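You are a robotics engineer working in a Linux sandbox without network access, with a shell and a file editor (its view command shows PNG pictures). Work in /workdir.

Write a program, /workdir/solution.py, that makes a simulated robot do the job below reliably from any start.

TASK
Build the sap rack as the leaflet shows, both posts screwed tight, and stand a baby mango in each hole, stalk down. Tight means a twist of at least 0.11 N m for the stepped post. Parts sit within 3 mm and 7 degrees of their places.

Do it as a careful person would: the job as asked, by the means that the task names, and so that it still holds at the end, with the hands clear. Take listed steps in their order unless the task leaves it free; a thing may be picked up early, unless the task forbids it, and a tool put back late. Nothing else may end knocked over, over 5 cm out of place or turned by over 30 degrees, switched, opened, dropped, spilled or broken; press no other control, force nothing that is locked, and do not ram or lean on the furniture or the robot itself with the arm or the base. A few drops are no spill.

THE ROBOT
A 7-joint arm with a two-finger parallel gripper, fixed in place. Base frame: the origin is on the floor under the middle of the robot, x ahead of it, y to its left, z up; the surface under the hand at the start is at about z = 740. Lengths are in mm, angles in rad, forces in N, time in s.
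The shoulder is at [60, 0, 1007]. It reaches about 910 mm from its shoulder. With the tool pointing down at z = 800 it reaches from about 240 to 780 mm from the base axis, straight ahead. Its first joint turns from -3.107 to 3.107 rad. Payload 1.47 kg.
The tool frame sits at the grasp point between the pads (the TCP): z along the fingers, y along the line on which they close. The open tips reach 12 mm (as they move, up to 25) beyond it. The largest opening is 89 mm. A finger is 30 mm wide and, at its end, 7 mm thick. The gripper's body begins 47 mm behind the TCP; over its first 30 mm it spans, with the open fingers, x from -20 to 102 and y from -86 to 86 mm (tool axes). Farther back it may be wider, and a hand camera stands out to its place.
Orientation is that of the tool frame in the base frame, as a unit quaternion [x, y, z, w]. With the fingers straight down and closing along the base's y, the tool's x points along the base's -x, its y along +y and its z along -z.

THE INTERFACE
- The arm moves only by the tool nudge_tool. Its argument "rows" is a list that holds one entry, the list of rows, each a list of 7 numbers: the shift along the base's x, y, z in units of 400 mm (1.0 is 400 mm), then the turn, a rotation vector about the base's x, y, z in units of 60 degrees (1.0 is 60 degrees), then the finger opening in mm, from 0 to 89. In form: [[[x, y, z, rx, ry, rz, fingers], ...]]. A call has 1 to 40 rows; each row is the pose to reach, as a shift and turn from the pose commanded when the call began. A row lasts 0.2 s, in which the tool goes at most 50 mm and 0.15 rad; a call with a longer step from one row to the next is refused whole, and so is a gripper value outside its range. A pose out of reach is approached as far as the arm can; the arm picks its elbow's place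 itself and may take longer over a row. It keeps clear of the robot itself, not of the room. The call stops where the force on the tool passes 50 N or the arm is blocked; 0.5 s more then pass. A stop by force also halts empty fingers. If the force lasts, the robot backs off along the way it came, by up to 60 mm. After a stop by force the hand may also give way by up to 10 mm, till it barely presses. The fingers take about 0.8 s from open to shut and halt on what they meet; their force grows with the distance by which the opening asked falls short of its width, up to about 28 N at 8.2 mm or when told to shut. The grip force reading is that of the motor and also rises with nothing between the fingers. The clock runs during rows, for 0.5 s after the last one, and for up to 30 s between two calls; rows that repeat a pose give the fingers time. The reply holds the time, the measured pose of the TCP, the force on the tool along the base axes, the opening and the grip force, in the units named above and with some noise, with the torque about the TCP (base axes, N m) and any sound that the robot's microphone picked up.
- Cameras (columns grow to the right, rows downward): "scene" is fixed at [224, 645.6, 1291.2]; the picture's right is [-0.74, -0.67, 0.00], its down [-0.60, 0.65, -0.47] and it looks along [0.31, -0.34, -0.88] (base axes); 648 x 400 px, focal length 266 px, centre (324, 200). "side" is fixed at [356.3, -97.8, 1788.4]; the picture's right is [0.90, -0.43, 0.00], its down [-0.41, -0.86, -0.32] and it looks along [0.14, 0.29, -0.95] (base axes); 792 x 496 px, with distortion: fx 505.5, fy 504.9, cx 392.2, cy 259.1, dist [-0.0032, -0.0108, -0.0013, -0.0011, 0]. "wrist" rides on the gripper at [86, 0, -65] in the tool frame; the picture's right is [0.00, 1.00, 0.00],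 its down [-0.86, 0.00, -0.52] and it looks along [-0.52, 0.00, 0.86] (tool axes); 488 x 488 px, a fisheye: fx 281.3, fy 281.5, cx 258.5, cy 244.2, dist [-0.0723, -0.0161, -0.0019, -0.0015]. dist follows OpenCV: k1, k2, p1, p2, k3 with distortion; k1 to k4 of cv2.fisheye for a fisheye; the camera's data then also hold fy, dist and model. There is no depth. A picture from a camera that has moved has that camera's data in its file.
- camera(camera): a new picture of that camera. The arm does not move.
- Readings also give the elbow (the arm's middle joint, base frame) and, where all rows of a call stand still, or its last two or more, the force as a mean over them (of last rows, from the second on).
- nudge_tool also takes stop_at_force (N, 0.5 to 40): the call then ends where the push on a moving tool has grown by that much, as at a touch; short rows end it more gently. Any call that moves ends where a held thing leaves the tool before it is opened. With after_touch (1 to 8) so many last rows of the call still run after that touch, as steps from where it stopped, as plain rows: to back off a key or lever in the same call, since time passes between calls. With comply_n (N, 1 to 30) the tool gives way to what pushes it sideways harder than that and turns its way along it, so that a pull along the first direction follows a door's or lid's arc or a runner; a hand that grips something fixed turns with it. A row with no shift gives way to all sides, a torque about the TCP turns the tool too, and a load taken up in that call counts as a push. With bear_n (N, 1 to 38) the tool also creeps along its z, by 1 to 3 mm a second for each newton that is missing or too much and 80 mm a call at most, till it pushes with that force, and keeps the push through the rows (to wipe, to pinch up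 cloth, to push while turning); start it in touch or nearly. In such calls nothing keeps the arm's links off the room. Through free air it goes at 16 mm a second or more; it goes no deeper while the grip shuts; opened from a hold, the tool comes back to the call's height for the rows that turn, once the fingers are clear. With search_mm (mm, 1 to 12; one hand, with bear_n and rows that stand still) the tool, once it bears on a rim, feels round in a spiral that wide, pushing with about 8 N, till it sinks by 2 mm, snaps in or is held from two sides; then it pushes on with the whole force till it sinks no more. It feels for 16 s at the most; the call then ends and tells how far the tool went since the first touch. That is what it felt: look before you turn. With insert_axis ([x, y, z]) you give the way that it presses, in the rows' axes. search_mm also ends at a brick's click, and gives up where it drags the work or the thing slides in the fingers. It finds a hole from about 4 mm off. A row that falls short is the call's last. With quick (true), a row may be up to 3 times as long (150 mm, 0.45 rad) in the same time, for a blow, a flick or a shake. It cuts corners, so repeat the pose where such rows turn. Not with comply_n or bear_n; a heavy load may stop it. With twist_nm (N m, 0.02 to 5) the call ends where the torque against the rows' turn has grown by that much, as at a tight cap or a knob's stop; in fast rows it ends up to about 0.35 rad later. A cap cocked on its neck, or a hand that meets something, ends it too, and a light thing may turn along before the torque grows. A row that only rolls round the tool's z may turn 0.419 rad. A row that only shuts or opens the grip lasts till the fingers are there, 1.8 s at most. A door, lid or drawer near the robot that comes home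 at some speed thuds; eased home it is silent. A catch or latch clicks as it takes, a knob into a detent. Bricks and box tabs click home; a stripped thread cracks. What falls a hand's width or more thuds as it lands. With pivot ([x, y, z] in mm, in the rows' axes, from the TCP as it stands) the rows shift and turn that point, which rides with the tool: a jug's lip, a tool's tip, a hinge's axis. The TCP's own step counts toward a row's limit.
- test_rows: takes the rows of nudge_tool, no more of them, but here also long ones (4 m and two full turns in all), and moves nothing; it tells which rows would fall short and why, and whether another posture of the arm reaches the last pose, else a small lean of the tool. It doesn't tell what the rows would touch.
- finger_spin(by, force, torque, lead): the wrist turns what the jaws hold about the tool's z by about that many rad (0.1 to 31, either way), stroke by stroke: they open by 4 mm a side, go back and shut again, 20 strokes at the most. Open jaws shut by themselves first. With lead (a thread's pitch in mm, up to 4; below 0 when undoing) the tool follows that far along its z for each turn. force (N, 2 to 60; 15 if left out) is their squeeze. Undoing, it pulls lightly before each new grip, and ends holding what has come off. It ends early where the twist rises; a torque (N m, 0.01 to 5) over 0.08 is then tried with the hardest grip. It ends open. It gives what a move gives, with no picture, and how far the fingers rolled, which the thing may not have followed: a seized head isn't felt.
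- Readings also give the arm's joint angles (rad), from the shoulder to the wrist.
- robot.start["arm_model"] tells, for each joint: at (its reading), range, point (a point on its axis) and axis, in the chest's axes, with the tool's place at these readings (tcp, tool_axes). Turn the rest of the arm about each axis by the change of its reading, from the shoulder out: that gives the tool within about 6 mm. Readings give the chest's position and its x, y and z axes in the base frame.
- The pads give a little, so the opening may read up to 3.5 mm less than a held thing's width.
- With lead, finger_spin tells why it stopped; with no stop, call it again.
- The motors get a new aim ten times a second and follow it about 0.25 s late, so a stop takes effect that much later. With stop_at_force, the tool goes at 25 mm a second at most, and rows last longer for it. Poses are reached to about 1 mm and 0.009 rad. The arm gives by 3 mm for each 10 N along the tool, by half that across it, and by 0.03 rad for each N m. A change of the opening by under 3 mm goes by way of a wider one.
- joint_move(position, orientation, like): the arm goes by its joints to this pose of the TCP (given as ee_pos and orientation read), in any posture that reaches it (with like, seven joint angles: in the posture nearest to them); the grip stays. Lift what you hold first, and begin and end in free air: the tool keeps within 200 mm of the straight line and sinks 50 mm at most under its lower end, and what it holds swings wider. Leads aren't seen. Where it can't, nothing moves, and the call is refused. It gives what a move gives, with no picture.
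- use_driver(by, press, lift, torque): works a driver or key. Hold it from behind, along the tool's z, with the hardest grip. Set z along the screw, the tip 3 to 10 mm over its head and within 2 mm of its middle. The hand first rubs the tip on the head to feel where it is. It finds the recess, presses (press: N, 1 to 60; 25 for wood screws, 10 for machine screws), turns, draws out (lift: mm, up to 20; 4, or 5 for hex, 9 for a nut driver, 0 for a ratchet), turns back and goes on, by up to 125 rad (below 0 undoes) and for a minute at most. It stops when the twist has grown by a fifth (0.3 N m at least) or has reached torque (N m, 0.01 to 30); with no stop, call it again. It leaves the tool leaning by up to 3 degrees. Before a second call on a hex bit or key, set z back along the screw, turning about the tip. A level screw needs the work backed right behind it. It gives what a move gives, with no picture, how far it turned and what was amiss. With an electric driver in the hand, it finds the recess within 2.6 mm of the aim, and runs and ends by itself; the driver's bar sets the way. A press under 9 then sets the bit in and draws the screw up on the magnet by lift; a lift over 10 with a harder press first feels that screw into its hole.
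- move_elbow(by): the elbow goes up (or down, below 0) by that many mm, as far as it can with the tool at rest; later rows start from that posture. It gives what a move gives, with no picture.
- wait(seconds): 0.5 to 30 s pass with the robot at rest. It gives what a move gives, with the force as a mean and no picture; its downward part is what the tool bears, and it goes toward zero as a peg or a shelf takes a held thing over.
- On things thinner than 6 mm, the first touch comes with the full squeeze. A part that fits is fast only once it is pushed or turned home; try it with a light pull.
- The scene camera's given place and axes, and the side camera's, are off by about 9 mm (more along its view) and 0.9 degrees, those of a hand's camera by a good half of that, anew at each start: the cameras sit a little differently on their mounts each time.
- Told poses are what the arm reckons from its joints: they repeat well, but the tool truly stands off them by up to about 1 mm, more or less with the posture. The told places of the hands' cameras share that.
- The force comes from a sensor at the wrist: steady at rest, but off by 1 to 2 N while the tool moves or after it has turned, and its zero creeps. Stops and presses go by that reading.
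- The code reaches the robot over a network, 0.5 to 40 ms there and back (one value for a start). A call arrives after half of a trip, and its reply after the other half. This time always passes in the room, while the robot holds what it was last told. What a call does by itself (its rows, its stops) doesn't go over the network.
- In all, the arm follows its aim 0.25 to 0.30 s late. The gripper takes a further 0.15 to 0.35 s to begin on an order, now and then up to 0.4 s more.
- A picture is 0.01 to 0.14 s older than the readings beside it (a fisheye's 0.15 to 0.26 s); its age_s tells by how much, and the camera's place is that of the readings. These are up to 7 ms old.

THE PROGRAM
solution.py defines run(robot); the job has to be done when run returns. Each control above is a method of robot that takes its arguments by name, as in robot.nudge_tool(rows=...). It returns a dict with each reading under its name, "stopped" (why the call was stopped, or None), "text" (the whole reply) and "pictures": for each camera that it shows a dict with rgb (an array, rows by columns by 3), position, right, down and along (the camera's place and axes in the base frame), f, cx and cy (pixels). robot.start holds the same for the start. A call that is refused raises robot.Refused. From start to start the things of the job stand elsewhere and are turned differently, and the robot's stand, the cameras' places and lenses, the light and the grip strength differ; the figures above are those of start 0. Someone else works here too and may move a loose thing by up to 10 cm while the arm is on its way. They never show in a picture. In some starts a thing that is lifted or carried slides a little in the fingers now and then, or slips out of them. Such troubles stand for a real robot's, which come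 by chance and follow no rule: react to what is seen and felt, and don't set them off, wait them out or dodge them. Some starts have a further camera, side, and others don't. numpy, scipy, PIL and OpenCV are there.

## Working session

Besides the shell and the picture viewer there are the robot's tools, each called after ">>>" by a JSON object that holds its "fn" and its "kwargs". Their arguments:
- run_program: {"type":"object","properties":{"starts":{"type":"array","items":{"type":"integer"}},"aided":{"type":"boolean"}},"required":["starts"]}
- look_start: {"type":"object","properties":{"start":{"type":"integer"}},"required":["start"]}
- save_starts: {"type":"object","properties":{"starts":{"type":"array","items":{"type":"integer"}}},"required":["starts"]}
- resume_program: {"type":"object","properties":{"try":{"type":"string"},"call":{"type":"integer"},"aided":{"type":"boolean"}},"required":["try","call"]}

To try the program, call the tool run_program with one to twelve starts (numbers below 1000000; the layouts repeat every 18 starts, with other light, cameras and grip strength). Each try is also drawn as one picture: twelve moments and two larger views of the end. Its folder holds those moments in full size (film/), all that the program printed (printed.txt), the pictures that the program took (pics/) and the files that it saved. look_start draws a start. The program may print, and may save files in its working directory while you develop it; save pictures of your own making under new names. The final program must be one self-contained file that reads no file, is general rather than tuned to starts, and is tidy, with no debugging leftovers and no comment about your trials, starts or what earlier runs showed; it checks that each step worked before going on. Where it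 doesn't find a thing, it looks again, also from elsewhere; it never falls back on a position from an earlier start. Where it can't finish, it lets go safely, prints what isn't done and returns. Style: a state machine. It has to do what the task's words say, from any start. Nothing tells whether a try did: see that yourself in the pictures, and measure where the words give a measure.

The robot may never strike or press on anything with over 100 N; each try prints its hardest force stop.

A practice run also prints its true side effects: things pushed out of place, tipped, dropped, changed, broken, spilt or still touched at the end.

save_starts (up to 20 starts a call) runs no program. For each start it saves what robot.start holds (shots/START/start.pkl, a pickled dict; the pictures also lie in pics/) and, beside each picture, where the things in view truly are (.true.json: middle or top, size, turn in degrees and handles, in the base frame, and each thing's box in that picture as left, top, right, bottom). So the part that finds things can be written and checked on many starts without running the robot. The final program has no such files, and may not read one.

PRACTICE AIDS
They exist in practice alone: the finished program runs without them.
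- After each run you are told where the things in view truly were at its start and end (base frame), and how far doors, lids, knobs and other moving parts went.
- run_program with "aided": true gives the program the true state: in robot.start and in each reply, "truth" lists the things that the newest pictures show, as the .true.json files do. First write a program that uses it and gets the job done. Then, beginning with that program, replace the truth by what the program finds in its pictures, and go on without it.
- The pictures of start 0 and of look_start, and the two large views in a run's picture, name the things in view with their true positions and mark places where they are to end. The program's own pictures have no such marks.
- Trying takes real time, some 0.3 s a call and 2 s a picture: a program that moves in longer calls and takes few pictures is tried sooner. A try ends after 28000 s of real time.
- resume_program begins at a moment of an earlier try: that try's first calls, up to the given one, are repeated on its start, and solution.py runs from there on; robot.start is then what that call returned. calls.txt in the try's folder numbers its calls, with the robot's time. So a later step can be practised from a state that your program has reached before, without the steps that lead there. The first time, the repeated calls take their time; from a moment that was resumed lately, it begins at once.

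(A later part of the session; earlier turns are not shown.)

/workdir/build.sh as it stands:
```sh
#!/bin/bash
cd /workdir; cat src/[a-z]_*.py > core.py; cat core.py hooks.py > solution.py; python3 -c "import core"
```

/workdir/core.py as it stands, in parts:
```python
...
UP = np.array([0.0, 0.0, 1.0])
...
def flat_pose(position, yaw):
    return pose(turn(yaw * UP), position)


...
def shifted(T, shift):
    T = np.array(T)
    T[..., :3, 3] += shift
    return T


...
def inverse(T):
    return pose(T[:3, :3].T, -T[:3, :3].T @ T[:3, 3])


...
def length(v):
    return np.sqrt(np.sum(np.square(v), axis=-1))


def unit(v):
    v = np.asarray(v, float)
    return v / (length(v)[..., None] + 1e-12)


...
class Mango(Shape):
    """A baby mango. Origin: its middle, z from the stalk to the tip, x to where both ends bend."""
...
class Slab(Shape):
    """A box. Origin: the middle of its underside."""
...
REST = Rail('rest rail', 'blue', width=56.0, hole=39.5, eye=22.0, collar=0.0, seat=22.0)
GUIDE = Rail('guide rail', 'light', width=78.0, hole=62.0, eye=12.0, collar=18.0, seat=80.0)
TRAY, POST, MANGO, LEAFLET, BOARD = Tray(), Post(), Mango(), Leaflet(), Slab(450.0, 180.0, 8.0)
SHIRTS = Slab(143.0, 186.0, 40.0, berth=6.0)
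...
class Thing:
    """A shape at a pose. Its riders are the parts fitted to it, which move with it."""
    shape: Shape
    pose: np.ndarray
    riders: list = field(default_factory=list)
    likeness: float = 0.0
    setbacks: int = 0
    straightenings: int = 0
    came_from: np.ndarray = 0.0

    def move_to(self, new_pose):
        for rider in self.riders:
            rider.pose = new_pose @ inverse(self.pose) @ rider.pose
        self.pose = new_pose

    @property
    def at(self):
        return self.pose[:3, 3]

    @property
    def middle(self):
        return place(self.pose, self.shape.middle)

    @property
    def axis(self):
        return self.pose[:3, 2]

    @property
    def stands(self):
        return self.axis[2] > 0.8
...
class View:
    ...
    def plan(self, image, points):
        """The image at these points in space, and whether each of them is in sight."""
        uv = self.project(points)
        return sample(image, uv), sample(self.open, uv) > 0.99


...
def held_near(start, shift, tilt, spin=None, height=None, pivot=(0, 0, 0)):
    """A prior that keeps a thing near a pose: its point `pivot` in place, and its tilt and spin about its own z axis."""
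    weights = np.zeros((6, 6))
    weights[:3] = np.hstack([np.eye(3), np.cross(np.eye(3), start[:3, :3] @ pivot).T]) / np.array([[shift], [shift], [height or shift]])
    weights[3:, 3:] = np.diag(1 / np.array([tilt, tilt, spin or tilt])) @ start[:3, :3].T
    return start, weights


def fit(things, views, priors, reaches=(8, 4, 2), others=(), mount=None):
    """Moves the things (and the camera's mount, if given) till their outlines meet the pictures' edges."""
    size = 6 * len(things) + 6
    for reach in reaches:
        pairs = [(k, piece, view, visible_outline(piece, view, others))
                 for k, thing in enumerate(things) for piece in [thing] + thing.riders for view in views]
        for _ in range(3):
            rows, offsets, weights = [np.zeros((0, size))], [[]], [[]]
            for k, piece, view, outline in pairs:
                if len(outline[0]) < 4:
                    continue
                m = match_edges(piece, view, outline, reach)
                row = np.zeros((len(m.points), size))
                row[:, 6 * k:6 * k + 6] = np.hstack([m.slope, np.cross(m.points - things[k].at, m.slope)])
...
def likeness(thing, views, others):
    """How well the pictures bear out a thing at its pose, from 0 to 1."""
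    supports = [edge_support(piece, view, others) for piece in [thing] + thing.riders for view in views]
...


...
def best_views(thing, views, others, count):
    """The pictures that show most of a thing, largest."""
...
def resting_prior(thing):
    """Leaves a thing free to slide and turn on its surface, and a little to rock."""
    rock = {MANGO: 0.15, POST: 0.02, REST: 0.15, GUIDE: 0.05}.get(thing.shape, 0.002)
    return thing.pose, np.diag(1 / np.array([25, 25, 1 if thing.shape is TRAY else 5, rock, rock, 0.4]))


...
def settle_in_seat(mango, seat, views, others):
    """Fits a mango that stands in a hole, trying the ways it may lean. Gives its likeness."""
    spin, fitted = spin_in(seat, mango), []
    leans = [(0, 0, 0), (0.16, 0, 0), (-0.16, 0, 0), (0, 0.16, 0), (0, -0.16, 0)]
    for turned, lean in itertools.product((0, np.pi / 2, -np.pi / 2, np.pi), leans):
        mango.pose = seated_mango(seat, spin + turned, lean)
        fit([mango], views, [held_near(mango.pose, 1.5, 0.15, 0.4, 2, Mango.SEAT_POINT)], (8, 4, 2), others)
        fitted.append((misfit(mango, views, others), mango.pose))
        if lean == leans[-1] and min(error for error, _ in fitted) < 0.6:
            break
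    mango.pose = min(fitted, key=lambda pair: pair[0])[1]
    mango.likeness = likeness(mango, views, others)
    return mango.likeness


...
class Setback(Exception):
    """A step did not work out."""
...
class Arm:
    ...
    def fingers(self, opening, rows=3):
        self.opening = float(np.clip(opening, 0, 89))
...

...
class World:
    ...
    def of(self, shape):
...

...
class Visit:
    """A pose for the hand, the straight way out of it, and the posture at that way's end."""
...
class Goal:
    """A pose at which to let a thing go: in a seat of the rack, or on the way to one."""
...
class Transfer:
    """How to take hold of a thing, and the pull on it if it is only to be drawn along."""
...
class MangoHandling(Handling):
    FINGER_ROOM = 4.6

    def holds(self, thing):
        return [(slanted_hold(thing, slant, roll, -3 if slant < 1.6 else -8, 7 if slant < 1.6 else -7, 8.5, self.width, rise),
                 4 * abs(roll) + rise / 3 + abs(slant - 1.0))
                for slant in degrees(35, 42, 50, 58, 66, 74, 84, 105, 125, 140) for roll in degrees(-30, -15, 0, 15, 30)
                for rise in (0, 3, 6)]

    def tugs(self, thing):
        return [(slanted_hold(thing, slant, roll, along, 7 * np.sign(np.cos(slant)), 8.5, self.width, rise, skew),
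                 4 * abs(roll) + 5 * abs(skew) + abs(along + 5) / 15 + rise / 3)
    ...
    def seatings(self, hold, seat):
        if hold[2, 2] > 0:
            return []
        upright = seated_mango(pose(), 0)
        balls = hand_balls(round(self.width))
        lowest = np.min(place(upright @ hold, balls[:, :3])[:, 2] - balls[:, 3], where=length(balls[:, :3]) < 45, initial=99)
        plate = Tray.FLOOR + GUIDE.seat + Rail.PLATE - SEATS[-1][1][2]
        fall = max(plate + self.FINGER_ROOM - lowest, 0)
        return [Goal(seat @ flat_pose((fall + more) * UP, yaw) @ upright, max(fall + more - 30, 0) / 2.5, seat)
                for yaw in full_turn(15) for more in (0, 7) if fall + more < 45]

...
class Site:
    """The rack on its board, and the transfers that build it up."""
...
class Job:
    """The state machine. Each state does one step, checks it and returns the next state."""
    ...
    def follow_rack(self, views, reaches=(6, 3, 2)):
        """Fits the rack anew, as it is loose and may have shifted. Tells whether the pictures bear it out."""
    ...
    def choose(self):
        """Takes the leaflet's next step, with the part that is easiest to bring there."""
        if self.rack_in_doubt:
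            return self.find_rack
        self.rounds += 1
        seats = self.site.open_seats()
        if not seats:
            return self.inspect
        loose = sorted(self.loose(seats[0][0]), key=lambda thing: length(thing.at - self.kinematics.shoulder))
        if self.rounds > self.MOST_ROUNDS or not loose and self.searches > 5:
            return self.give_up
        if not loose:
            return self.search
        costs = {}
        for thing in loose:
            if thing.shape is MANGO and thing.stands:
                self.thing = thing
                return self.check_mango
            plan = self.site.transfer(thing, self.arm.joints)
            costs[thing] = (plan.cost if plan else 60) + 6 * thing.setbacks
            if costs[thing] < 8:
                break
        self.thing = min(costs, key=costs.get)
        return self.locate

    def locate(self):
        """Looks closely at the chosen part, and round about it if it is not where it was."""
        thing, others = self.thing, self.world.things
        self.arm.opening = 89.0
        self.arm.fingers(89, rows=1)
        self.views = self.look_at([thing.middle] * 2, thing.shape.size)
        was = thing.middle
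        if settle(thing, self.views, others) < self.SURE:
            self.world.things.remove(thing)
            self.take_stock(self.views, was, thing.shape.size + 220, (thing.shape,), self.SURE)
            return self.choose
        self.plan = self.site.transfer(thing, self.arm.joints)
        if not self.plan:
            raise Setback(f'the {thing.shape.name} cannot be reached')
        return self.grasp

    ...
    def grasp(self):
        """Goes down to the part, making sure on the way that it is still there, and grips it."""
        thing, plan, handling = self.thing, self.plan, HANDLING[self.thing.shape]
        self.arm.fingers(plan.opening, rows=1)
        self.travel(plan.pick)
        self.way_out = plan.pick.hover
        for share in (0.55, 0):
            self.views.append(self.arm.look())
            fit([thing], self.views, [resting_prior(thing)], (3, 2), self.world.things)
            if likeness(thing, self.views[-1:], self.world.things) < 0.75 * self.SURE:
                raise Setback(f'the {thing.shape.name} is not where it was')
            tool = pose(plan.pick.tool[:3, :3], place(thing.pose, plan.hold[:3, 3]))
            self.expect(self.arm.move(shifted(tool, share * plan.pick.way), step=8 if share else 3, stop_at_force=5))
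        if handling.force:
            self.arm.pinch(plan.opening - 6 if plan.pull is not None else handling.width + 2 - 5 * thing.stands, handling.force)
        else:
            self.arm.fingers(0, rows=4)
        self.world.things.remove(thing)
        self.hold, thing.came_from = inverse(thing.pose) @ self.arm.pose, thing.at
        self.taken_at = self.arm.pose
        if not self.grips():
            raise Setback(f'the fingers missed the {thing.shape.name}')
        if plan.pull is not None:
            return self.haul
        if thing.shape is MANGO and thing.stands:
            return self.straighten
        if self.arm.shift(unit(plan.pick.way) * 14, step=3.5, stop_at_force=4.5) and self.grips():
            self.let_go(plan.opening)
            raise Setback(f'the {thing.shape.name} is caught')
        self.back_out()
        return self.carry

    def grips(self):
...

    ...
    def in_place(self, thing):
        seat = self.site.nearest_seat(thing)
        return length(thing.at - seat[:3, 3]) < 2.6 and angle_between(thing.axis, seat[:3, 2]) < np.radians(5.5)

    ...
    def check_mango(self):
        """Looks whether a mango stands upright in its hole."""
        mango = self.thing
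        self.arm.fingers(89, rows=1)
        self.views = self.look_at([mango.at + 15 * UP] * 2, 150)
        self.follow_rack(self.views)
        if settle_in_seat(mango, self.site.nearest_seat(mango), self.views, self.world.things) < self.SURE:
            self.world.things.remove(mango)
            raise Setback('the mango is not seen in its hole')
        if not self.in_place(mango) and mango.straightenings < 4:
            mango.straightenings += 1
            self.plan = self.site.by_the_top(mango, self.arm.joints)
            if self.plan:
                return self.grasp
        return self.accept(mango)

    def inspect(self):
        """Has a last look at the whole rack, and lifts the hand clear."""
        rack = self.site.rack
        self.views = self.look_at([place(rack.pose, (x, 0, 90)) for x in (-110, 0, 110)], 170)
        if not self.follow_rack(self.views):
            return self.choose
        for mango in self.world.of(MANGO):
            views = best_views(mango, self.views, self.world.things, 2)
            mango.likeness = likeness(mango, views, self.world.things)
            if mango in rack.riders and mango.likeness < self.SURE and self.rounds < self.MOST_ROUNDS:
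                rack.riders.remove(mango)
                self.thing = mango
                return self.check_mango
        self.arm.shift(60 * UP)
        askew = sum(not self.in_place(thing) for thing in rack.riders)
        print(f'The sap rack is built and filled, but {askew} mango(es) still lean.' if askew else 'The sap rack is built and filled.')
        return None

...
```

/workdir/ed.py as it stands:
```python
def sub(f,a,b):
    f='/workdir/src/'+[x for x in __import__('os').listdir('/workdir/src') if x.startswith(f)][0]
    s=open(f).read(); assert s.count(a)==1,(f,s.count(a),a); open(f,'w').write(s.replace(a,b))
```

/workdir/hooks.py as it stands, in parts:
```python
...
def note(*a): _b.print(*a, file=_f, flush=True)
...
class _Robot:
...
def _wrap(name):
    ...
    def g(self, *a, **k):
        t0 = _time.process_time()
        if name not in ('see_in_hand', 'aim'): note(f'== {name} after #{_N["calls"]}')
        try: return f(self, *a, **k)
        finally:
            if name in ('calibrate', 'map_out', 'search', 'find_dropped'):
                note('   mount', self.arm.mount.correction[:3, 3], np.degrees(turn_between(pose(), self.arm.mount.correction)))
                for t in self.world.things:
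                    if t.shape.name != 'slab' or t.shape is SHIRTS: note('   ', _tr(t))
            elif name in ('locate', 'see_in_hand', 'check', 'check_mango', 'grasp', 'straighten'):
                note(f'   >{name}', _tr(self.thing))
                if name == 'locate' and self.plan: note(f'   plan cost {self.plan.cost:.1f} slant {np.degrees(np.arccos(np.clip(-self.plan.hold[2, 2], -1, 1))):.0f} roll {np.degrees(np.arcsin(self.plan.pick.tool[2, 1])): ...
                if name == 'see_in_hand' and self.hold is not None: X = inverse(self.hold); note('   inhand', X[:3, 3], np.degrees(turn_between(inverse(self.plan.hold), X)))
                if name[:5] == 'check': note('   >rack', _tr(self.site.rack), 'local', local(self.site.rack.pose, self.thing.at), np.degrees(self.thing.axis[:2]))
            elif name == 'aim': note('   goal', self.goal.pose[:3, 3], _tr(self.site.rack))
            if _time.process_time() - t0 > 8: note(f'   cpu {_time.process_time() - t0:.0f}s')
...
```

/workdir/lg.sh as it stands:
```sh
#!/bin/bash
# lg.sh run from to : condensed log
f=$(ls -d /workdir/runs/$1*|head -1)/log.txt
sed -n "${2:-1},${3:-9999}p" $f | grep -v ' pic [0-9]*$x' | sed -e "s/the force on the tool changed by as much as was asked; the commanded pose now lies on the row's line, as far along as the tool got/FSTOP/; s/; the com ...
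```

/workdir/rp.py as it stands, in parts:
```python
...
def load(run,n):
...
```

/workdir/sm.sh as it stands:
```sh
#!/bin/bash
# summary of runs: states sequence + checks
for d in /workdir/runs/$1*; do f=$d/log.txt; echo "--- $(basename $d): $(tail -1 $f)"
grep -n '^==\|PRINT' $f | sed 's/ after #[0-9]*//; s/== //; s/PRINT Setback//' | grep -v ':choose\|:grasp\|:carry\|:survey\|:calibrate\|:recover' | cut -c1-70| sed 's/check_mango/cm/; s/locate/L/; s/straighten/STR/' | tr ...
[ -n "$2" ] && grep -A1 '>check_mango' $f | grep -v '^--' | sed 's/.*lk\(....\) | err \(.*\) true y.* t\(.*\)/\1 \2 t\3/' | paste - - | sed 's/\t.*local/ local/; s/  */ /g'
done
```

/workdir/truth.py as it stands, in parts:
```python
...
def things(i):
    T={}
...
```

```bash
cd /workdir && python3 - <<'E'
from ed import sub
# rack pieces without mangoes
sub('b',"""    came_from: np.ndarray = 0.0
""","""    came_from: np.ndarray = 0.0
    doubted_at: np.ndarray = 0.0
""")
sub('b',"""    @property
    def at(self):""","""    @property
    def pieces(self):
        \"\"\"The thing and those of its riders that are firmly part of it.\"\"\"
        return [self] + [rider for rider in self.riders if rider.shape is not MANGO]

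    @property
    def at(self):""")
sub('c',"for piece in [thing] + thing.riders for view in views]","for piece in thing.pieces for view in views]")
sub('d',"for piece in [thing] + thing.riders for view in views]","for piece in thing.pieces for view in views]")
sub('d',"""    rock = {MANGO: 0.15, POST: 0.02, REST: 0.15, GUIDE: 0.05}.get(thing.shape, 0.002)
    return thing.pose, np.diag(1 / np.array([25, 25, 1 if thing.shape is TRAY else 5, rock, rock, 0.4]))
""","""    if thing.shape is MANGO and thing.stands:
        return held_near(thing.pose, 1.5, 0.15, 0.4, 2, Mango.SEAT_POINT)
    if thing.shape is POST and thing.stands:
        return held_near(thing.pose, 25, 0.01, 0.001, 2)
    rock = {MANGO: 0.15, POST: 0.02, REST: 0.15, GUIDE: 0.05}.get(thing.shape, 0.002)
    return thing.pose, np.diag(1 / np.array([25, 25, 1 if thing.shape is TRAY else 5, rock, rock, 0.4]))
""")
sub('d',"[held_near(mango.pose, 1.5, 0.15, 0.4, 2, Mango.SEAT_POINT)]","[resting_prior(mango)]")
sub('h',"""            if likeness(thing, self.views[-1:], self.world.things) < 0.75 * self.SURE:
                raise Setback(f'the {thing.shape.name} is not where it was')
""","""            thing.likeness = likeness(thing, self.views[-1:], self.world.things)
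            if thing.likeness < 0.75 * self.SURE and length(thing.at - thing.doubted_at) > 3:
                thing.doubted_at = thing.at
                raise Setback(f'the {thing.shape.name} may have been moved')
""")
sub('h',"""        self.world.things.remove(thing)
        self.hold, thing.came_from = inverse(thing.pose) @ self.arm.pose, thing.at
        self.taken_at = self.arm.pose
        if not self.grips():
            raise Setback(f'the fingers missed the {thing.shape.name}')
""","""        if not self.grips():
            self.arm.fingers(plan.opening)
            raise Setback(f'the fingers missed the {thing.shape.name}')
        self.world.things.remove(thing)
        self.hold, thing.came_from = inverse(thing.pose) @ self.arm.pose, thing.at
        self.taken_at = self.arm.pose
""")
sub('h',"< np.radians(5.5)","< np.radians(6.3)")
sub('h',"mango.straightenings < 4","mango.straightenings < 3")
sub('h',"""        if not self.follow_rack(self.views):
            return self.choose
        for mango in self.world.of(MANGO):
            views = best_views(mango, self.views, self.world.things, 2)
            mango.likeness = likeness(mango, views, self.world.things)
            if mango in rack.riders and mango.likeness < self.SURE and self.rounds < self.MOST_ROUNDS:
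                rack.riders.remove(mango)
                self.thing = mango
                return self.check_mango
""","""        if not self.follow_rack(self.views):
            raise Setback('the rack is not where it was')
        for mango in [rider for rider in rack.riders if rider.shape is MANGO and not rider.inspected]:
            mango.inspected, self.thing = True, mango
            if likeness(mango, best_views(mango, self.views, self.world.things, 2), self.world.things) < 0.75 * self.SURE:
                rack.riders.remove(mango)
                return self.check_mango
""")
sub('b',"""    straightenings: int = 0
""","""    straightenings: int = 0
    inspected: bool = False
""")
sub('g',"""        return [Goal(seat @ flat_pose((fall + more) * UP, yaw) @ upright,""","""        upright = shifted(upright, self.OVERSHOOT * unit((upright @ hold)[:3, 2] * [1, 1, 0]))
        return [Goal(seat @ flat_pose((fall + more) * UP, yaw) @ upright,""")
sub('g',"""    FINGER_ROOM = 4.6
""","""    FINGER_ROOM = 4.6
    OVERSHOOT = 1.2         # let go right over the hole, it tips toward the hand
""")
E
grep -n "def run(robot)" -A10 hooks.py | head -20
```

```text
62:def run(robot):
63-    _N['truth'] = robot.start.get('truth') or []
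64-    Job.MOST_SETBACKS = 8
65-    j = _N['job'] = Job(_Robot(robot))
66-    try: j.run()
67-    except Exception: note(_tb.format_exc()); _b.print('CRASH', _tb.format_exc()[-400:])
68-    note('END', _N['calls'], 'calls', _N['pics'], 'pics', j.setbacks, 'setbacks', f'cpu {_time.process_time():.0f}')
```

```bash
cd /workdir && python3 - <<'E'
s=open('hooks.py').read()
s=s.replace("""        if name not in ('see_in_hand', 'aim'): note(f'== {name} after #{_N["calls"]}')
""","""        if name not in ('see_in_hand', 'aim'): note(f'== {name} after #{_N["calls"]}')
        if name in ('choose', 'recover', 'carry', 'locate', 'check_mango') and self.site: _save(self, name)
""")
s=s.replace("""def run(robot):
    _N['truth']""","""_SH = {'rest': REST, 'guide': GUIDE, 'tray': TRAY, 'post': POST, 'mango': MANGO, 'leaflet': LEAFLET, 'board': BOARD, 'shirts': SHIRTS}
def _save(j, state):
    import os
    fn = f's_{_N["calls"]:04d}.pkl'
    if os.path.exists(fn): return
    things = list(j.world.things); extra = [t for t in (j.thing, j.site.board) if t is not None and t not in things]; al = things + extra
    def key(sh): return next((k for k, v in _SH.items() if v is sh), None) or (*sh.half, sh.height, sh.berth)
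    p = j.plan
    _pickle.dump(dict(time=j.arm.reading['time'], ee=j.arm.reading['ee_pos'], state=state, calls=_N['calls'], pics=_N['pics'], mount=j.arm.mount.correction, opening=j.arm.opening, n=len(things),
        things=[(key(t.shape), {k: v for k, v in vars(t).items() if k not in ('shape', 'riders')}) for t in al], rack=al.index(j.site.rack), board=al.index(j.site.board),
        riders=[al.index(t) for t in j.site.rack.riders], thing=al.index(j.thing) if j.thing else None, camera=j.arm.camera,
        plan=p and (vars(p.pick), p.hold, p.opening, p.cost, p.pull), plain={k: v for k, v in vars(j).items() if v is None or isinstance(v, (int, float, np.ndarray))}), open(fn, 'wb'))
def _load(j, start):
    import glob
    for fn in sorted(glob.glob('/workdir/runs/*/s_*.pkl'))[::-1]:
        d = _pickle.load(open(fn, 'rb'))
        if abs(d['time'] - start['time']) < 0.3 and length(np.subtract(d['ee'], start['ee_pos'])) < 1: break
    else: raise RuntimeError('no snapshot')
    note('RESUMED', fn); al = []
    for k, v in d['things']:
        t = Thing(_SH[k] if isinstance(k, str) else Slab(*k), v['pose']); vars(t).update(v); al.append(t)
    vars(j).update({k: v for k, v in d['plain'].items() if k in vars(j)}); j.setbacks = 0
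    j.world.things = al[:d['n']]; j.site = Site(j.planner, al[d['rack']]); j.site.board = al[d['board']]; j.site.rack.riders = [al[k] for k in d['riders']]
    j.thing = None if d['thing'] is None else al[d['thing']]
    if d['plan']: j.plan = Transfer(j.thing, Visit(**d['plan'][0]), *d['plan'][1:])
    j.arm.mount.correction, j.arm.mount.known, j.arm.opening, j.arm.camera = d['mount'], True, d['opening'], d['camera']
    _N['calls'], _N['pics'] = d['calls'], d['pics']
    real = j.survey
    def first(): j.survey = real; return globals().get('experiment', lambda j, s: s)(j, getattr(j, d['state']))
    j.survey = first
def run(robot):
    _N['truth']""")
s=s.replace("""    j = _N['job'] = Job(_Robot(robot))
    try: j.run()
""","""    r = _Robot(robot)
    if robot.start['time'] > 0.5:
        import glob
        r.start = dict(robot.start); r.start['pictures'] = _pickle.load(open('/workdir/shots/0/start.pkl', 'rb'))['pictures']
    j = _N['job'] = Job(r)
    try:
        if robot.start['time'] > 0.5: _load(j, robot.start)
        j.run()
""")
open('hooks.py','w').write(s)
E
./build.sh; ls shots/0
```

```text
pics
start.pkl
```

>>> {"fn": "run_program", "kwargs": {"starts": [3,4,6,10], "aided": true}}

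```text
start 3: the program ran to its end; ended at 1136 s after 688 calls; force stops 0; side effects: none; picture: runs/020_start3/film.png
truly, at the start (base frame, mm): rest rail middle [345.0, -210.0, 765.0], turned -90.0 degrees; guide rail middle [590.0, -210.0, 765.0], turned -90.0 degrees; baby mango middle [577.0, 128.0, 771.0], turned -82.0 degrees; baby mango middle [457.0, 177.0, 771.0], turned 5.0 degrees; baby mango middle [348.0, 113.0, 771.0], turned 82.0 degrees; baby mango middle [681.0, -502.0, 763.0], turned 86.0 degrees; baby mango middle [367.0, -553.0, 771.0], turned -102.0 degrees; stepped post middle [465.0, 99.0, 799.0], turned -110.0 degrees; stepped post middle [529.0, -499.0, 799.0], turned 94.0 degrees; drip tray middle [460.0, -210.0, 756.0], turned -90.0 degrees; sap rack board middle [460.0, -210.0, 749.0], turned -90.0 degrees; sap rack leaflet middle [779.0, -169.0, 873.0], turned -86.0 degrees
truly, at the end (base frame, mm): rest rail middle [460.0, -211.0, 783.0], turned -90.0 degrees; guide rail middle [461.0, -211.0, 841.0], turned -90.0 degrees; baby mango middle [459.0, -288.0, 821.0], turned -65.0 degrees; baby mango middle [461.0, -364.0, 820.0], turned -143.0 degrees; baby mango middle [460.0, -57.0, 820.0], turned 40.0 degrees; baby mango middle [460.0, -210.0, 821.0], turned 91.0 degrees; baby mango middle [459.0, -134.0, 821.0], turned 81.0 degrees; stepped post middle [460.0, -3.0, 803.0], turned -138.0 degrees; stepped post middle [460.0, -419.0, 803.0], turned 95.0 degrees; drip tray middle [460.0, -211.0, 756.0], turned -90.0 degrees; sap rack board middle [460.0, -210.0, 749.0], turned -90.0 degrees; sap rack leaflet middle [779.0, -169.0, 873.0], turned -86.0 degrees
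Setback: the fingers missed the baby mango.
The sap rack is built and filled.

start 4: the program ran to its end; ended at 469 s after 277 calls; force stops 0; side effects: none; picture: runs/020_start4/film.png
truly, at the start (base frame, mm): rest rail middle [291.0, -165.0, 760.0], turned 91.0 degrees; guide rail middle [590.0, -160.0, 765.0], turned -90.0 degrees; baby mango middle [577.0, 178.0, 771.0], turned -82.0 degrees; baby mango middle [457.0, 227.0, 771.0], turned 5.0 degrees; baby mango middle [347.0, 163.0, 771.0], turned 82.0 degrees; baby mango middle [568.0, -498.0, 771.0], turned 95.0 degrees; baby mango middle [368.0, -503.0, 771.0], turned -102.0 degrees; stepped post middle [732.0, 190.0, 753.0], turned 115.0 degrees; stepped post middle [343.0, -598.0, 799.0], turned -157.0 degrees; drip tray middle [460.0, -160.0, 756.0], turned -90.0 degrees; sap rack board middle [460.0, -160.0, 749.0], turned -90.0 degrees
truly, at the end (base frame, mm): rest rail middle [291.0, -165.0, 760.0], turned 91.0 degrees; guide rail middle [590.0, -160.0, 765.0], turned -90.0 degrees; baby mango middle [577.0, 178.0, 771.0], turned -82.0 degrees; baby mango middle [457.0, 227.0, 771.0], turned 5.0 degrees; baby mango middle [347.0, 163.0, 771.0], turned 82.0 degrees; baby mango middle [568.0, -498.0, 771.0], turned 95.0 degrees; baby mango middle [368.0, -503.0, 771.0], turned -102.0 degrees; stepped post middle [461.0, -170.0, 765.0], turned 26.0 degrees; stepped post middle [460.0, -368.0, 803.0], turned -124.0 degrees; drip tray middle [460.0, -160.0, 756.0], turned -90.0 degrees; sap rack board middle [460.0, -160.0, 749.0], turned -90.0 degrees; sap rack leaflet middle [777.0, -159.0, 873.0], turned -95.0 degrees
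Setback: the stepped post is not seen in the fingers.
Setback: the stepped post is not seen in the fingers.
Setback: the stepped post is not seen in the fingers.
Setback: the stepped post is not seen in the fingers.
Setback: the stepped post is not seen in the fingers.
Setback: the stepped post is not seen in the fingers.
Not done. Still to be put in place: stepped post, rest rail, guide rail, baby mango, baby mango, baby mango, baby mango, baby

start 6: the program ran to its end; ended at 1133 s after 621 calls; force stops 0; side effects: rack mango1 broken; picture: runs/020_start6/film.png
truly, at the start (base frame, mm): rest rail middle [428.0, 272.0, 765.0], turned -45.0 degrees; guide rail middle [601.0, 446.0, 765.0], turned -45.0 degrees; baby mango middle [401.0, 762.0, 764.0], turned -13.0 degrees; baby mango middle [233.0, 625.0, 771.0], turned 50.0 degrees; baby mango middle [201.0, 502.0, 771.0], turned 127.0 degrees; baby mango middle [881.0, 282.0, 765.0], turned 54.0 degrees; baby mango middle [686.0, 46.0, 771.0], turned -57.0 degrees; stepped post middle [130.0, 573.0, 799.0], turned -163.0 degrees; stepped post middle [593.0, 35.0, 799.0], turned -45.0 degrees; drip tray middle [509.0, 354.0, 756.0], turned -45.0 degrees; sap rack board middle [509.0, 354.0, 749.0], turned -45.0 degrees
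truly, at the end (base frame, mm): rest rail middle [509.0, 353.0, 783.0], turned -45.0 degrees; guide rail middle [508.0, 353.0, 841.0], turned -45.0 degrees; baby mango middle [417.0, 763.0, 764.0], turned 11.0 degrees; baby mango middle [563.0, 300.0, 820.0], turned -55.0 degrees; baby mango middle [403.0, 461.0, 821.0], turned -46.0 degrees; baby mango middle [881.0, 282.0, 765.0], turned 54.0 degrees; baby mango middle [616.0, 245.0, 820.0], turned -47.0 degrees; stepped post middle [362.0, 500.0, 803.0], turned -178.0 degrees; stepped post middle [656.0, 206.0, 803.0], turned -26.0 degrees; sap rack leaflet middle [740.0, 575.0, 873.0], turned -39.0 degrees; drip tray middle [509.0, 353.0, 756.0], turned -45.0 degrees; sap rack board middle [509.0, 354.0, 749.0], turned -45.0 degrees
Setback: the fingers missed the baby mango.
Setback: the fingers missed the baby mango.
Setback: the fingers missed the baby mango.
Setback: the fingers missed the baby mango.
Setback: the fingers missed the baby mango.
Setback: the fingers missed the baby mango.
Not done. Still to be put in place: baby mango, baby mango

start 10: the program ran to its end; ended at 1158 s after 668 calls; force stops 0; side effects: none; picture: runs/020_start10/film.png
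truly, at the start (base frame, mm): rest rail middle [271.0, 244.0, 765.0], turned 137.0 degrees; guide rail middle [460.0, 446.0, 765.0], turned -45.0 degrees; baby mango middle [282.0, 804.0, 763.0], turned -35.0 degrees; baby mango middle [92.0, 625.0, 771.0], turned 50.0 degrees; baby mango middle [60.0, 502.0, 771.0], turned 127.0 degrees; baby mango middle [751.0, 269.0, 763.0], turned 174.0 degrees; baby mango middle [545.0, 46.0, 771.0], turned -57.0 degrees; stepped post middle [257.0, 627.0, 799.0], turned -142.0 degrees; stepped post middle [682.0, 107.0, 799.0], turned 133.0 degrees; drip tray middle [368.0, 354.0, 756.0], turned -45.0 degrees; sap rack board middle [368.0, 354.0, 749.0], turned -45.0 degrees
truly, at the end (base frame, mm): rest rail middle [368.0, 353.0, 783.0], turned 135.0 degrees; guide rail middle [368.0, 353.0, 841.0], turned -45.0 degrees; baby mango middle [282.0, 804.0, 763.0], turned -35.0 degrees; baby mango middle [422.0, 299.0, 820.0], turned -57.0 degrees; baby mango middle [315.0, 405.0, 820.0], turned -51.0 degrees; baby mango middle [477.0, 245.0, 821.0], turned -22.0 degrees; baby mango middle [257.0, 458.0, 821.0], turned -3.0 degrees; stepped post middle [221.0, 500.0, 803.0], turned -154.0 degrees; stepped post middle [515.0, 206.0, 803.0], turned 154.0 degrees; sap rack leaflet middle [533.0, 636.0, 873.0], turned -47.0 degrees; folded orange t-shirt middle [96.0, 955.0, 769.0], turned -44.0 degrees; folded orange t-shirt middle [88.0, 955.0, 750.0], turned -46.0 degrees; orange t-shirt middle [296.0, 1179.0, 790.0], its own corners (two of the hem, then the upper outer ends) [[395.0, 1218.0, 746.0], [360.0, 1208.0, 745.0], [336.0, 1276.0, 774.0], [345.0, 1265.0, 748.0]], the middle of its top edge [242.0, 1154.0,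 825.0], 12% lying open; laundry tub middle [289.0, 1180.0, 780.0], turned -45.0 degrees; sap rack board middle [368.0, 354.0, 749.0], turned -45.0 degrees; drip tray middle [368.0, 353.0, 756.0], turned -45.0 degrees
Setback: the baby mango cannot be reached.
Setback: the fingers missed the baby mango.
Setback: the fingers missed the baby mango.
Setback: the fingers missed the baby mango.
Setback: the fingers missed the baby mango.
Setback: the fingers missed the baby mango.
Not done. Still to be put in place: baby mango
```

```bash
cd /workdir; ./sm.sh 020 1
```

```text
--- 020_start10: END 668 calls 123 pics 8 setbacks cpu 127
31:map_out 47:L 76:screw 86:check 95:L 124:screw 133:check 142:L 171:slip_on 178:check 187:L 217:slip_on 223:check 232:L 266:stand 272:cm 293:STR 301:cm 310:L 349:stand 355:cm 378:STR 386:cm 395:L 428:stand 434:cm 443:L 481:set_down 487:L 520:stand 526:cm 547:STR 555:cm 564:L 572:: the baby mango cannot be reached. 575:L 602:: the fingers missed the baby mango. 606:L 633:: the fingers missed the baby mango. 637:L 663:: the fingers missed the baby mango. 667:L 696:: the fingers missed the baby mango. 700:L 727:: the fingers missed the baby mango. 731:L 757:: the fingers missed the baby mango. 761:L 789:: the fingers missed the baby mango. 790:give_up 791:PRINT Not done. Still to be put in place: baby mango 
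0.94 [-0.2 0.7 -2.2] t104 local [-153. -6.8 71.7] [-10.6 -5.1]
0.86 [-0.1 -0.1 -0.3] t91 local [-151.6 -1. 74. ] [-2.9 3.5]
0.86 [-0.6 0. -1.5] t102 local [-77.8 -6.2 72.1] [-13.2 0.3]
0.83 [-0.9 0.6 -2. ] t91 local [-74.8 -0.9 72.5] [-2.2 2.4]
0.89 [-0.2 -0.5 -1.9] t90 local [77. -0.4 72. ] [-1. 3.2]
0.79 [-1. 0.5 -1.1] t101 local [153.6 -5.8 72.3] [-8.6 -6.2]
0.81 [-0.7 0.4 -1.5] t91 local [153.2 0.7 72.6] [-4. 1.5]
--- 020_start3: END 688 calls 134 pics 1 setbacks cpu 98
28:map_out 44:L 73:screw 83:check 92:L 121:screw 131:check 140:L 169:slip_on 175:check 184:L 214:slip_on 220:check 229:L 269:stand 275:cm 296:STR 304:cm 313:L 352:stand 358:cm 380:STR 388:cm 409:STR 417:cm 438:STR 446:cm 455:L 493:stand 499:cm 521:STR 529:cm 538:L 572:stand 578:cm 599:STR 607:cm 616:L 649:set_down 655:L 692:stand 698:cm 720:: the fingers missed the baby mango. 724:cm 746:STR 754:cm 763:inspect 770:cm 779:inspect 786:cm 795:inspect 803:PRINT The sap rack is built and filled. 
0.81 [ 0.7 0.1 -0.1] t102 local [-150. 6.8 71.8] [ 9. -8.1]
0.85 [ 0.9 -0.1 -0.9] t89 local [-153.8 -0.1 72. ] [-2.6 -1.3]
0.93 [-0.1 1. -0.5] t102 local [149.2 -5.4 71.1] [-8.7 8. ]
0.79 [ 0.2 -0.1 -1.8] t89 local [154.4 0.9 71. ] [1.8 0.4]
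0.77 [ 0.8 -0.4 -0.9] t90 local [153.7 0.5 70.9] [-0.1 2.6]
0.76 [0.2 0.4 0.1] t88 local [153.7 1.1 72.1] [3.1 1.1]
0.76 [-0.1 0.7 -0.2] t104 local [76.6 -6.7 71.9] [-12.5 2. ]
0.72 [-0.4 0.3 -0.4] t90 local [76.9 0.7 72.5] [0.5 4. ]
0.90 [0.7 0.4 0.7] t101 local [-77.2 7.2 72.5] [11.9 -3.4]
0.76 [ 0.8 -0.4 -0. ] t90 local [-76.3 0.5 72.9] [ 0.8 -5.1]
0.79 [ 0.7 0.1 -0. ] t103 local [ 0. 6.8 71.9] [10.8 -5.3]
0.84 [0.3 0.4 0.6] t104 local [-0.3 6.6 72.5] [12.2 -5.3]
0.73 [ 1. 0.6 -0.6] t90 local [-1.5 0.2 72.2] [ 0.9 -2.1]
0.75 [0.8 0.7 0.5] t92 local [76.5 -1. 73.5] [-1.5 4.1]
0.76 [ 0.4 -1. 0.4] t89 local [-76. -1.5 73.3] [-0.7 -3.2]
--- 020_start4: END 277 calls 70 pics 8 setbacks cpu 65
31:map_out 45:search 71:L 101:screw 112:check 121:search 148:search 176:L 186:search 215:L 250:set_down 256:L 279:: the stepped post is not seen in the fingers. 285:: the stepped post is not seen in the fingers. 291:: the stepped post is not seen in the fingers. 293:put_back 299:L 322:: the stepped post is not seen in the fingers. 328:: the stepped post is not seen in the fingers. 334:: the stepped post is not seen in the fingers. 336:put_back 342:L 365:: the stepped post is not seen in the fingers. 371:: the stepped post is not seen in the fingers. 372:give_up 373:PRINT Not done. Still to be put in place: stepped post, rest rail, 374:put_back 
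--- 020_start6: END 621 calls 111 pics 8 setbacks cpu 129
30:map_out 46:L 75:screw 90:check 99:L 132:screw 147:check 156:L 185:slip_on 191:check 200:L 232:slip_on 238:check 247:L 282:stand 288:cm 310:: the fingers missed the baby mango. 314:cm 334:STR 342:cm 351:L 372:: the fingers missed the baby mango. 376:L 399:: the fingers missed the baby mango. 403:L 444:stand 450:cm 474:STR 482:cm 491:L 525:stand 531:cm 555:STR 563:cm 572:L 605:: the fingers missed the baby mango. 609:L 636:: the fingers missed the baby mango. 640:L 666:: the fingers missed the baby mango. 670:L 700:: the fingers missed the baby mango. 704:L 730:: the fingers missed the baby mango. 731:give_up 732:PRINT Not done. Still to be put in place: baby mango, baby mango 
0.87 [-0.8 -0.1 -1. ] t97 local [-150. -4.7 73.5] [-5.6 -3.7]
0.89 [-0.6 -0.5 -2.1] t97 local [-151.2 -4.6 72.9] [-6.8 -1.7]
0.85 [-1. -0.3 -1.8] t91 local [-151. -0. 73.] [-2.7 2.4]
0.91 [-1.2 0.3 -1.9] t102 local [149.9 -6.2 70.8] [-12.3 -1.3]
0.86 [-0.7 0.4 -2.4] t91 local [152.9 -0. 71.4] [-1.6 1.8]
0.89 [-1.7 0.3 -3. ] t104 local [75.3 -7.1 69.9] [-11.2 -5.4]
0.89 [-0.6 0.2 -2.4] t89 local [76.1 0.8 71.6] [-0.9 5. ]
```

```bash
cd /workdir && W=150 ./lg.sh 020_start6 288 445 | grep -v 'joint_\| pic '
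```

```text
== check_mango after #236
 #237 nudge_ t512 [395.9 452.6 953.2] F[ 0.1 -0. -0.3] g88.8/0.0 
 >check_mango mango [399.2 455.9 820. ] y33.3 e-83.3 lk0.87 | err [-0.8 -0.1 -1. ] true y30 t97
 >rack p tray [509. 353.5 754.5] y-44.8 e0.0 lk0.93 | err [ 0. 0.5 -1.5] true y-45 t0 local [-150. -4.7 73.5] [-5.6 -3.7]
== grasp after #244
 #245 nudge_ t522 [395.1 447.9 958.4] F[-1.4 0.4 2.8] g60.0/0.1 
 #249 nudge_ t527 [394. 453.5 909.5] F[-0.2 -0.2 0.2] g60.0/0.0 sf5 
 #252 nudge_ t532 [394.5 454.4 862.7] F[0. 0. 0.2] g60.0/0.1 sf5 
 #253 nudge_ t533 [394.5 454.5 862.8] F[-0.1 0.1 0.1] g51.9/0.1 
 #254 nudge_ t534 [394.5 454.4 862.8] F[-0.1 0.1 -0. ] g48.9/0.1 
 #255 nudge_ t536 [394.4 454.6 862.4] F[-0.1 0.1 0.1] g43.2/19.9 
 #256 nudge_ t536 [394.4 454.7 862.7] F[-0.1 0.2 0. ] g48.3/0.4 stopped in row 3: the held thing left the tool 
 #257 nudge_ t538 [394.4 454.7 862.7] F[-0.1 -0. -0.1] g59.7/0.1 
 >grasp mango [399.3 456. 819.9] y32.7 e-83.4 lk0.91 | err [ 0.3 -1. -1.1] true y13 t97
PRINT Setback: the fingers missed the baby mango.
== recover after #257
 #258 nudge_ t540 [394.3 453.7 948.1] F[ 0. 0. -0.1] g59.7/0.0 
== choose after #258
== check_mango after #258
 #259 nudge_ t542 [394.3 453.7 948. ] F[ 0.1 0.1 -0.2] g88.5/0.1 
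 >check_mango mango [398.4 456.5 818.9] y14.0 e-83.0 lk0.89 | err [-0.6 -0.5 -2.1] true y13 t97
 >rack p tray [508.8 353.1 754.1] y-44.9 e0.0 lk0.92 | err [-0.2 0.1 -1.9] true y-45 t0 local [-151.2 -4.6 72.9] [-6.8 -1.7]
== grasp after #265
 #266 nudge_ t549 [411.5 435.9 957.4] F[-0.2 0.9 0.8] g59.7/0.0 
 #270 nudge_ t555 [389.3 458.4 910.6] F[-0.1 0.1 0.2] g59.7/0.2 sf5 
 #273 nudge_ t560 [393.1 455.4 863.4] F[0.2 0.1 0. ] g59.7/0.1 sf5 
 #274 nudge_ t562 [393.1 455.4 863.4] F[ 0.1 0.1 -0. ] g51.6/0.0 
 #275 nudge_ t563 [393.1 455.4 863.4] F[ 0.1 0.2 -0. ] g48.3/0.0 
 #276 nudge_ t565 [393. 455.5 863.5] F[-0.1 0.1 0.1] g45.9/2.2 
 #277 nudge_ t567 [392.7 455.8 863.5] F[-0.2 0.4 0. ] g43.5/7.1 
 >grasp mango [398.5 456.6 819.1] y13.9 e-83.2 lk0.93 | err [-0.5 -0.4 -0.9] true y16 t97
== straighten after #277
 #278 nudge_ t569 [392.5 455.7 870. ] F[ 0.2 0.1 -1.7] g43.5/7.1 
 #279 nudge_ t570 [400.3 461.4 870.4] F[-0.1 0.2 -1.5] g43.5/7.2 
 #280 nudge_ t572 [400.6 461. 868.5] F[-0.3 0.4 -1.5] g43.5/7.1 
 #281 nudge_ t574 [400.2 460.7 864.4] F[ 0.1 0. -1.5] g43.2/7.1 sf1.2 stopped in row 11: FSTOP 
 #282 nudge_ t576 [400.1 460.7 864.4] F[ 0.2 -0. -0.4] g53.1/0.1 
 #283 nudge_ t578 [400. 461. 924.1] F[0. 0.1 0.1] g53.1/0.1 
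 >straighten mango [402.2 458.8 819.7] y-44.3 e-87.4 lk0.93 | err [-0.8 -1.2 -1.3] true y-29 t91
== check_mango after #283
 #284 nudge_ t579 [400. 461. 924.1] F[0.2 0.1 0.2] g88.8/0.1 
 >check_mango mango [402. 459.7 819.2] y-41.7 e-86.4 lk0.85 | err [-1. -0.3 -1.8] true y-29 t91
 >rack p tray [509. 353.1 754.3] y-44.9 e0.0 lk0.96 | err [-0. 0.1 -1.7] true y-45 t0 local [-151. -0. 73.] [-2.7 2.4]
== choose after #290
== locate after #290
 #291 nudge_ t588 [422.6 446.9 956.3] F[-0.4 0.5 0.3] g88.8/0.1 
 >locate mango [686.1 45.9 769.3] y-57.4 e6.0 lk0.93 | err [ 0.1 -0.1 -1.7] true y-57 t6
 plan cost 5.8 slant 66 roll -0 cam True pull None
== grasp after #297
 #298 nudge_ t598 [667.3 35.6 890.9] F[2.5 2.3 2. ] g74.1/0.1 
 #302 nudge_ t603 [680.8 53. 824.3] F[-0.1 -0.4 0.1] g74.1/0.0 sf5 
 #305 nudge_ t608 [680.5 54.1 777. ] F[-0.3 -0.2 -0.1] g74.1/0.1 sf5 
 #306 nudge_ t610 [680.6 54.2 777.1] F[-0.1 -0. 0. ] g56.7/0.0 
 #307 nudge_ t612 [680.7 54.3 777.2] F[-0.1 0.1 0. ] g54.3/0.0 
 #308 nudge_ t613 [680.7 54.5 777.5] F[-0.3 0.1 0.3] g48.3/19.1 
 #309 nudge_ t614 [680.7 54.5 777.5] F[-0.2 0. 0.2] g51.3/1.9 stopped in row 3: the held thing left the tool 
 #310 nudge_ t616 [680.7 54.5 777.5] F[-0.2 0.1 -0. ] g74.4/0.0 
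 >grasp mango [686.1 45.9 769.6] y-57.3 e5.6 lk1.00 | err [ 0.1 -0.1 -1.4] true y-57 t6
PRINT Setback: the fingers missed the baby mango.
== recover after #310
 #311 nudge_ t618 [681. 53.8 862.6] F[-0.4 0.4 0.1] g74.4/0.0 
== choose after #311
== locate after #311
 #312 nudge_ t622 [681.1 53.7 862.4] F[-0.2 0.4 0.1] g88.8/0.0 
 >locate mango [232.8 625.2 769.4] y49.7 e5.6 lk1.00 | err [-0.2 0.2 -1.6] true y50 t6
 plan cost 6.1 slant 66 roll 0 cam True pull None
== grasp after #320
 #321 nudge_ t634 [233.3 602.4 890.5] F[-0.5 2.3 1.1] g74.1/0.1 
 #325 nudge_ t640 [226.8 617.6 824.3] F[ 0.4 -0.1 0.5] g74.1/0.0 sf5 
 #328 nudge_ t645 [226.8 618.4 777.5] F[-0.1 -0.4 -0.4] g74.1/0.0 sf5 
 #329 nudge_ t647 [226.9 618.3 777.5] F[-0.1 -0.5 -0.4] g56.7/0.1 
 #330 nudge_ t648 [226.8 618.4 777.5] F[-0.1 -0.4 -0.4] g54.0/0.1 
 #331 nudge_ t650 [227. 618.6 778.1] F[ 0. -0.4 -0.2] g46.8/14.8 
 #332 nudge_ t651 [228.3 617.3 776.2] F[-0.6 0.3 1.1] g51.6/0.2 stopped in row 3: the held thing left the tool 
 #333 nudge_ t652 [228.7 616.6 776.2] F[-0.1 0. -0.3] g73.5/0.1 
 >grasp mango [232.8 625.3 769.4] y49.8 e5.1 lk1.00 | err [-2.2 1.3 -1.6] true y49 t6
PRINT Setback: the fingers missed the baby mango.
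== recover after #333
 #334 nudge_ t655 [226.4 617.4 862.3] F[-0.2 -0.3 -0.6] g73.5/0.2 
== choose after #334
== locate after #334
 #335 nudge_ t663 [226.5 617.4 862.1] F[-0.1 -0.3 -0.4] g88.5/0.0 
 >locate mango [686.1 46.2 769.7] y-57.9 e6.4 lk0.96 | err [ 0.1 0.2 -1.3] true y-57 t6
 plan cost 7.1 slant 66 roll 0 cam True pull None
== grasp after #344
 #345 nudge_ t678 [697.7 66.4 892.1] F[-1.1 -0. 2.1] g73.5/0.1 
 #349 nudge_ t685 [682.5 55.5 823.1] F[-0.1 0.1 0.2] g73.5/0.0 sf5 
 #352 nudge_ t690 [682.8 55.5 775.3] F[0.4 0.3 0.3] g73.5/0.2 sf5 
 #353 nudge_ t692 [682.8 55.5 775.3] F[0.3 0.2 0.2] g56.4/0.1 
 #354 nudge_ t694 [683.7 55. 775.3] F[ 0.3 -0. 0.1] g53.7/0.1 
 #355 nudge_ t696 [683.7 55.1 775.3] F[ 0.4 -0.1 0.4] g51.6/1.0 stopped in row 3: the held thing left the tool 
 #356 nudge_ t698 [683.7 55. 775.4] F[0.5 0.1 0.3] g49.2/8.3 
 #357 nudge_ t699 [683.7 55.1 775.4] F[0.4 0.1 0.3] g48.9/9.6 
 #358 nudge_ t701 [683.3 54.8 789. ] F[-0.1 0.3 -1.5] g48.9/9.4 sf4.5 
 #359 nudge_ t703 [681.5 54.6 862.8] F[-0.2 0.1 -1.8] g48.9/9.0 
 >grasp mango [686.3 46.1 768.1] y-57.8 e6.4 lk1.00 | err [ 0.3 0.1 -89.9] true y-57 t6
== carry after #359
 >see_in_hand mango [684.1 45.6 855.3] y-57.9 e6.3 lk1.00 | err [-1.9 -0.4 -2.7] true y-57 t6
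 inhand [ 4. 2.6 10.9] [-14. -0.4 -6.3]
 >see_in_hand mango [564.7 296.9 942.6] y-44.0 e-86.9 lk0.86 | err [-0.3 0.9 -2.4] true y-32 t91
 inhand [6.5 0.5 9.5] [-13. 0.2 -6.8]
 >see_in_hand mango [618.8 246. 942.2] y-42.9 e-87.7 lk0.84 | err [-0.2 1. -1.8] true y-32 t91
 inhand [6.5 0.5 9.5] [-13. 0.2 -6.8]
 #369 nudge_ t712 [613.7 242.6 951.9] F[ 0.7 5.6 -0.5] g48.9/8.8 
 goal [618.5 245.8 852.1] p tray [508.8 353.3 754.2] y-44.9 e0.0 lk0.96 | err [-0.2 0.3 -1.8] true y-45 t0
== stand after #369
 #370 nudge_ t716 [613.5 242.1 897.1] F[ 0.1 0.1 -1.4] g48.9/9.8 sf4 
```

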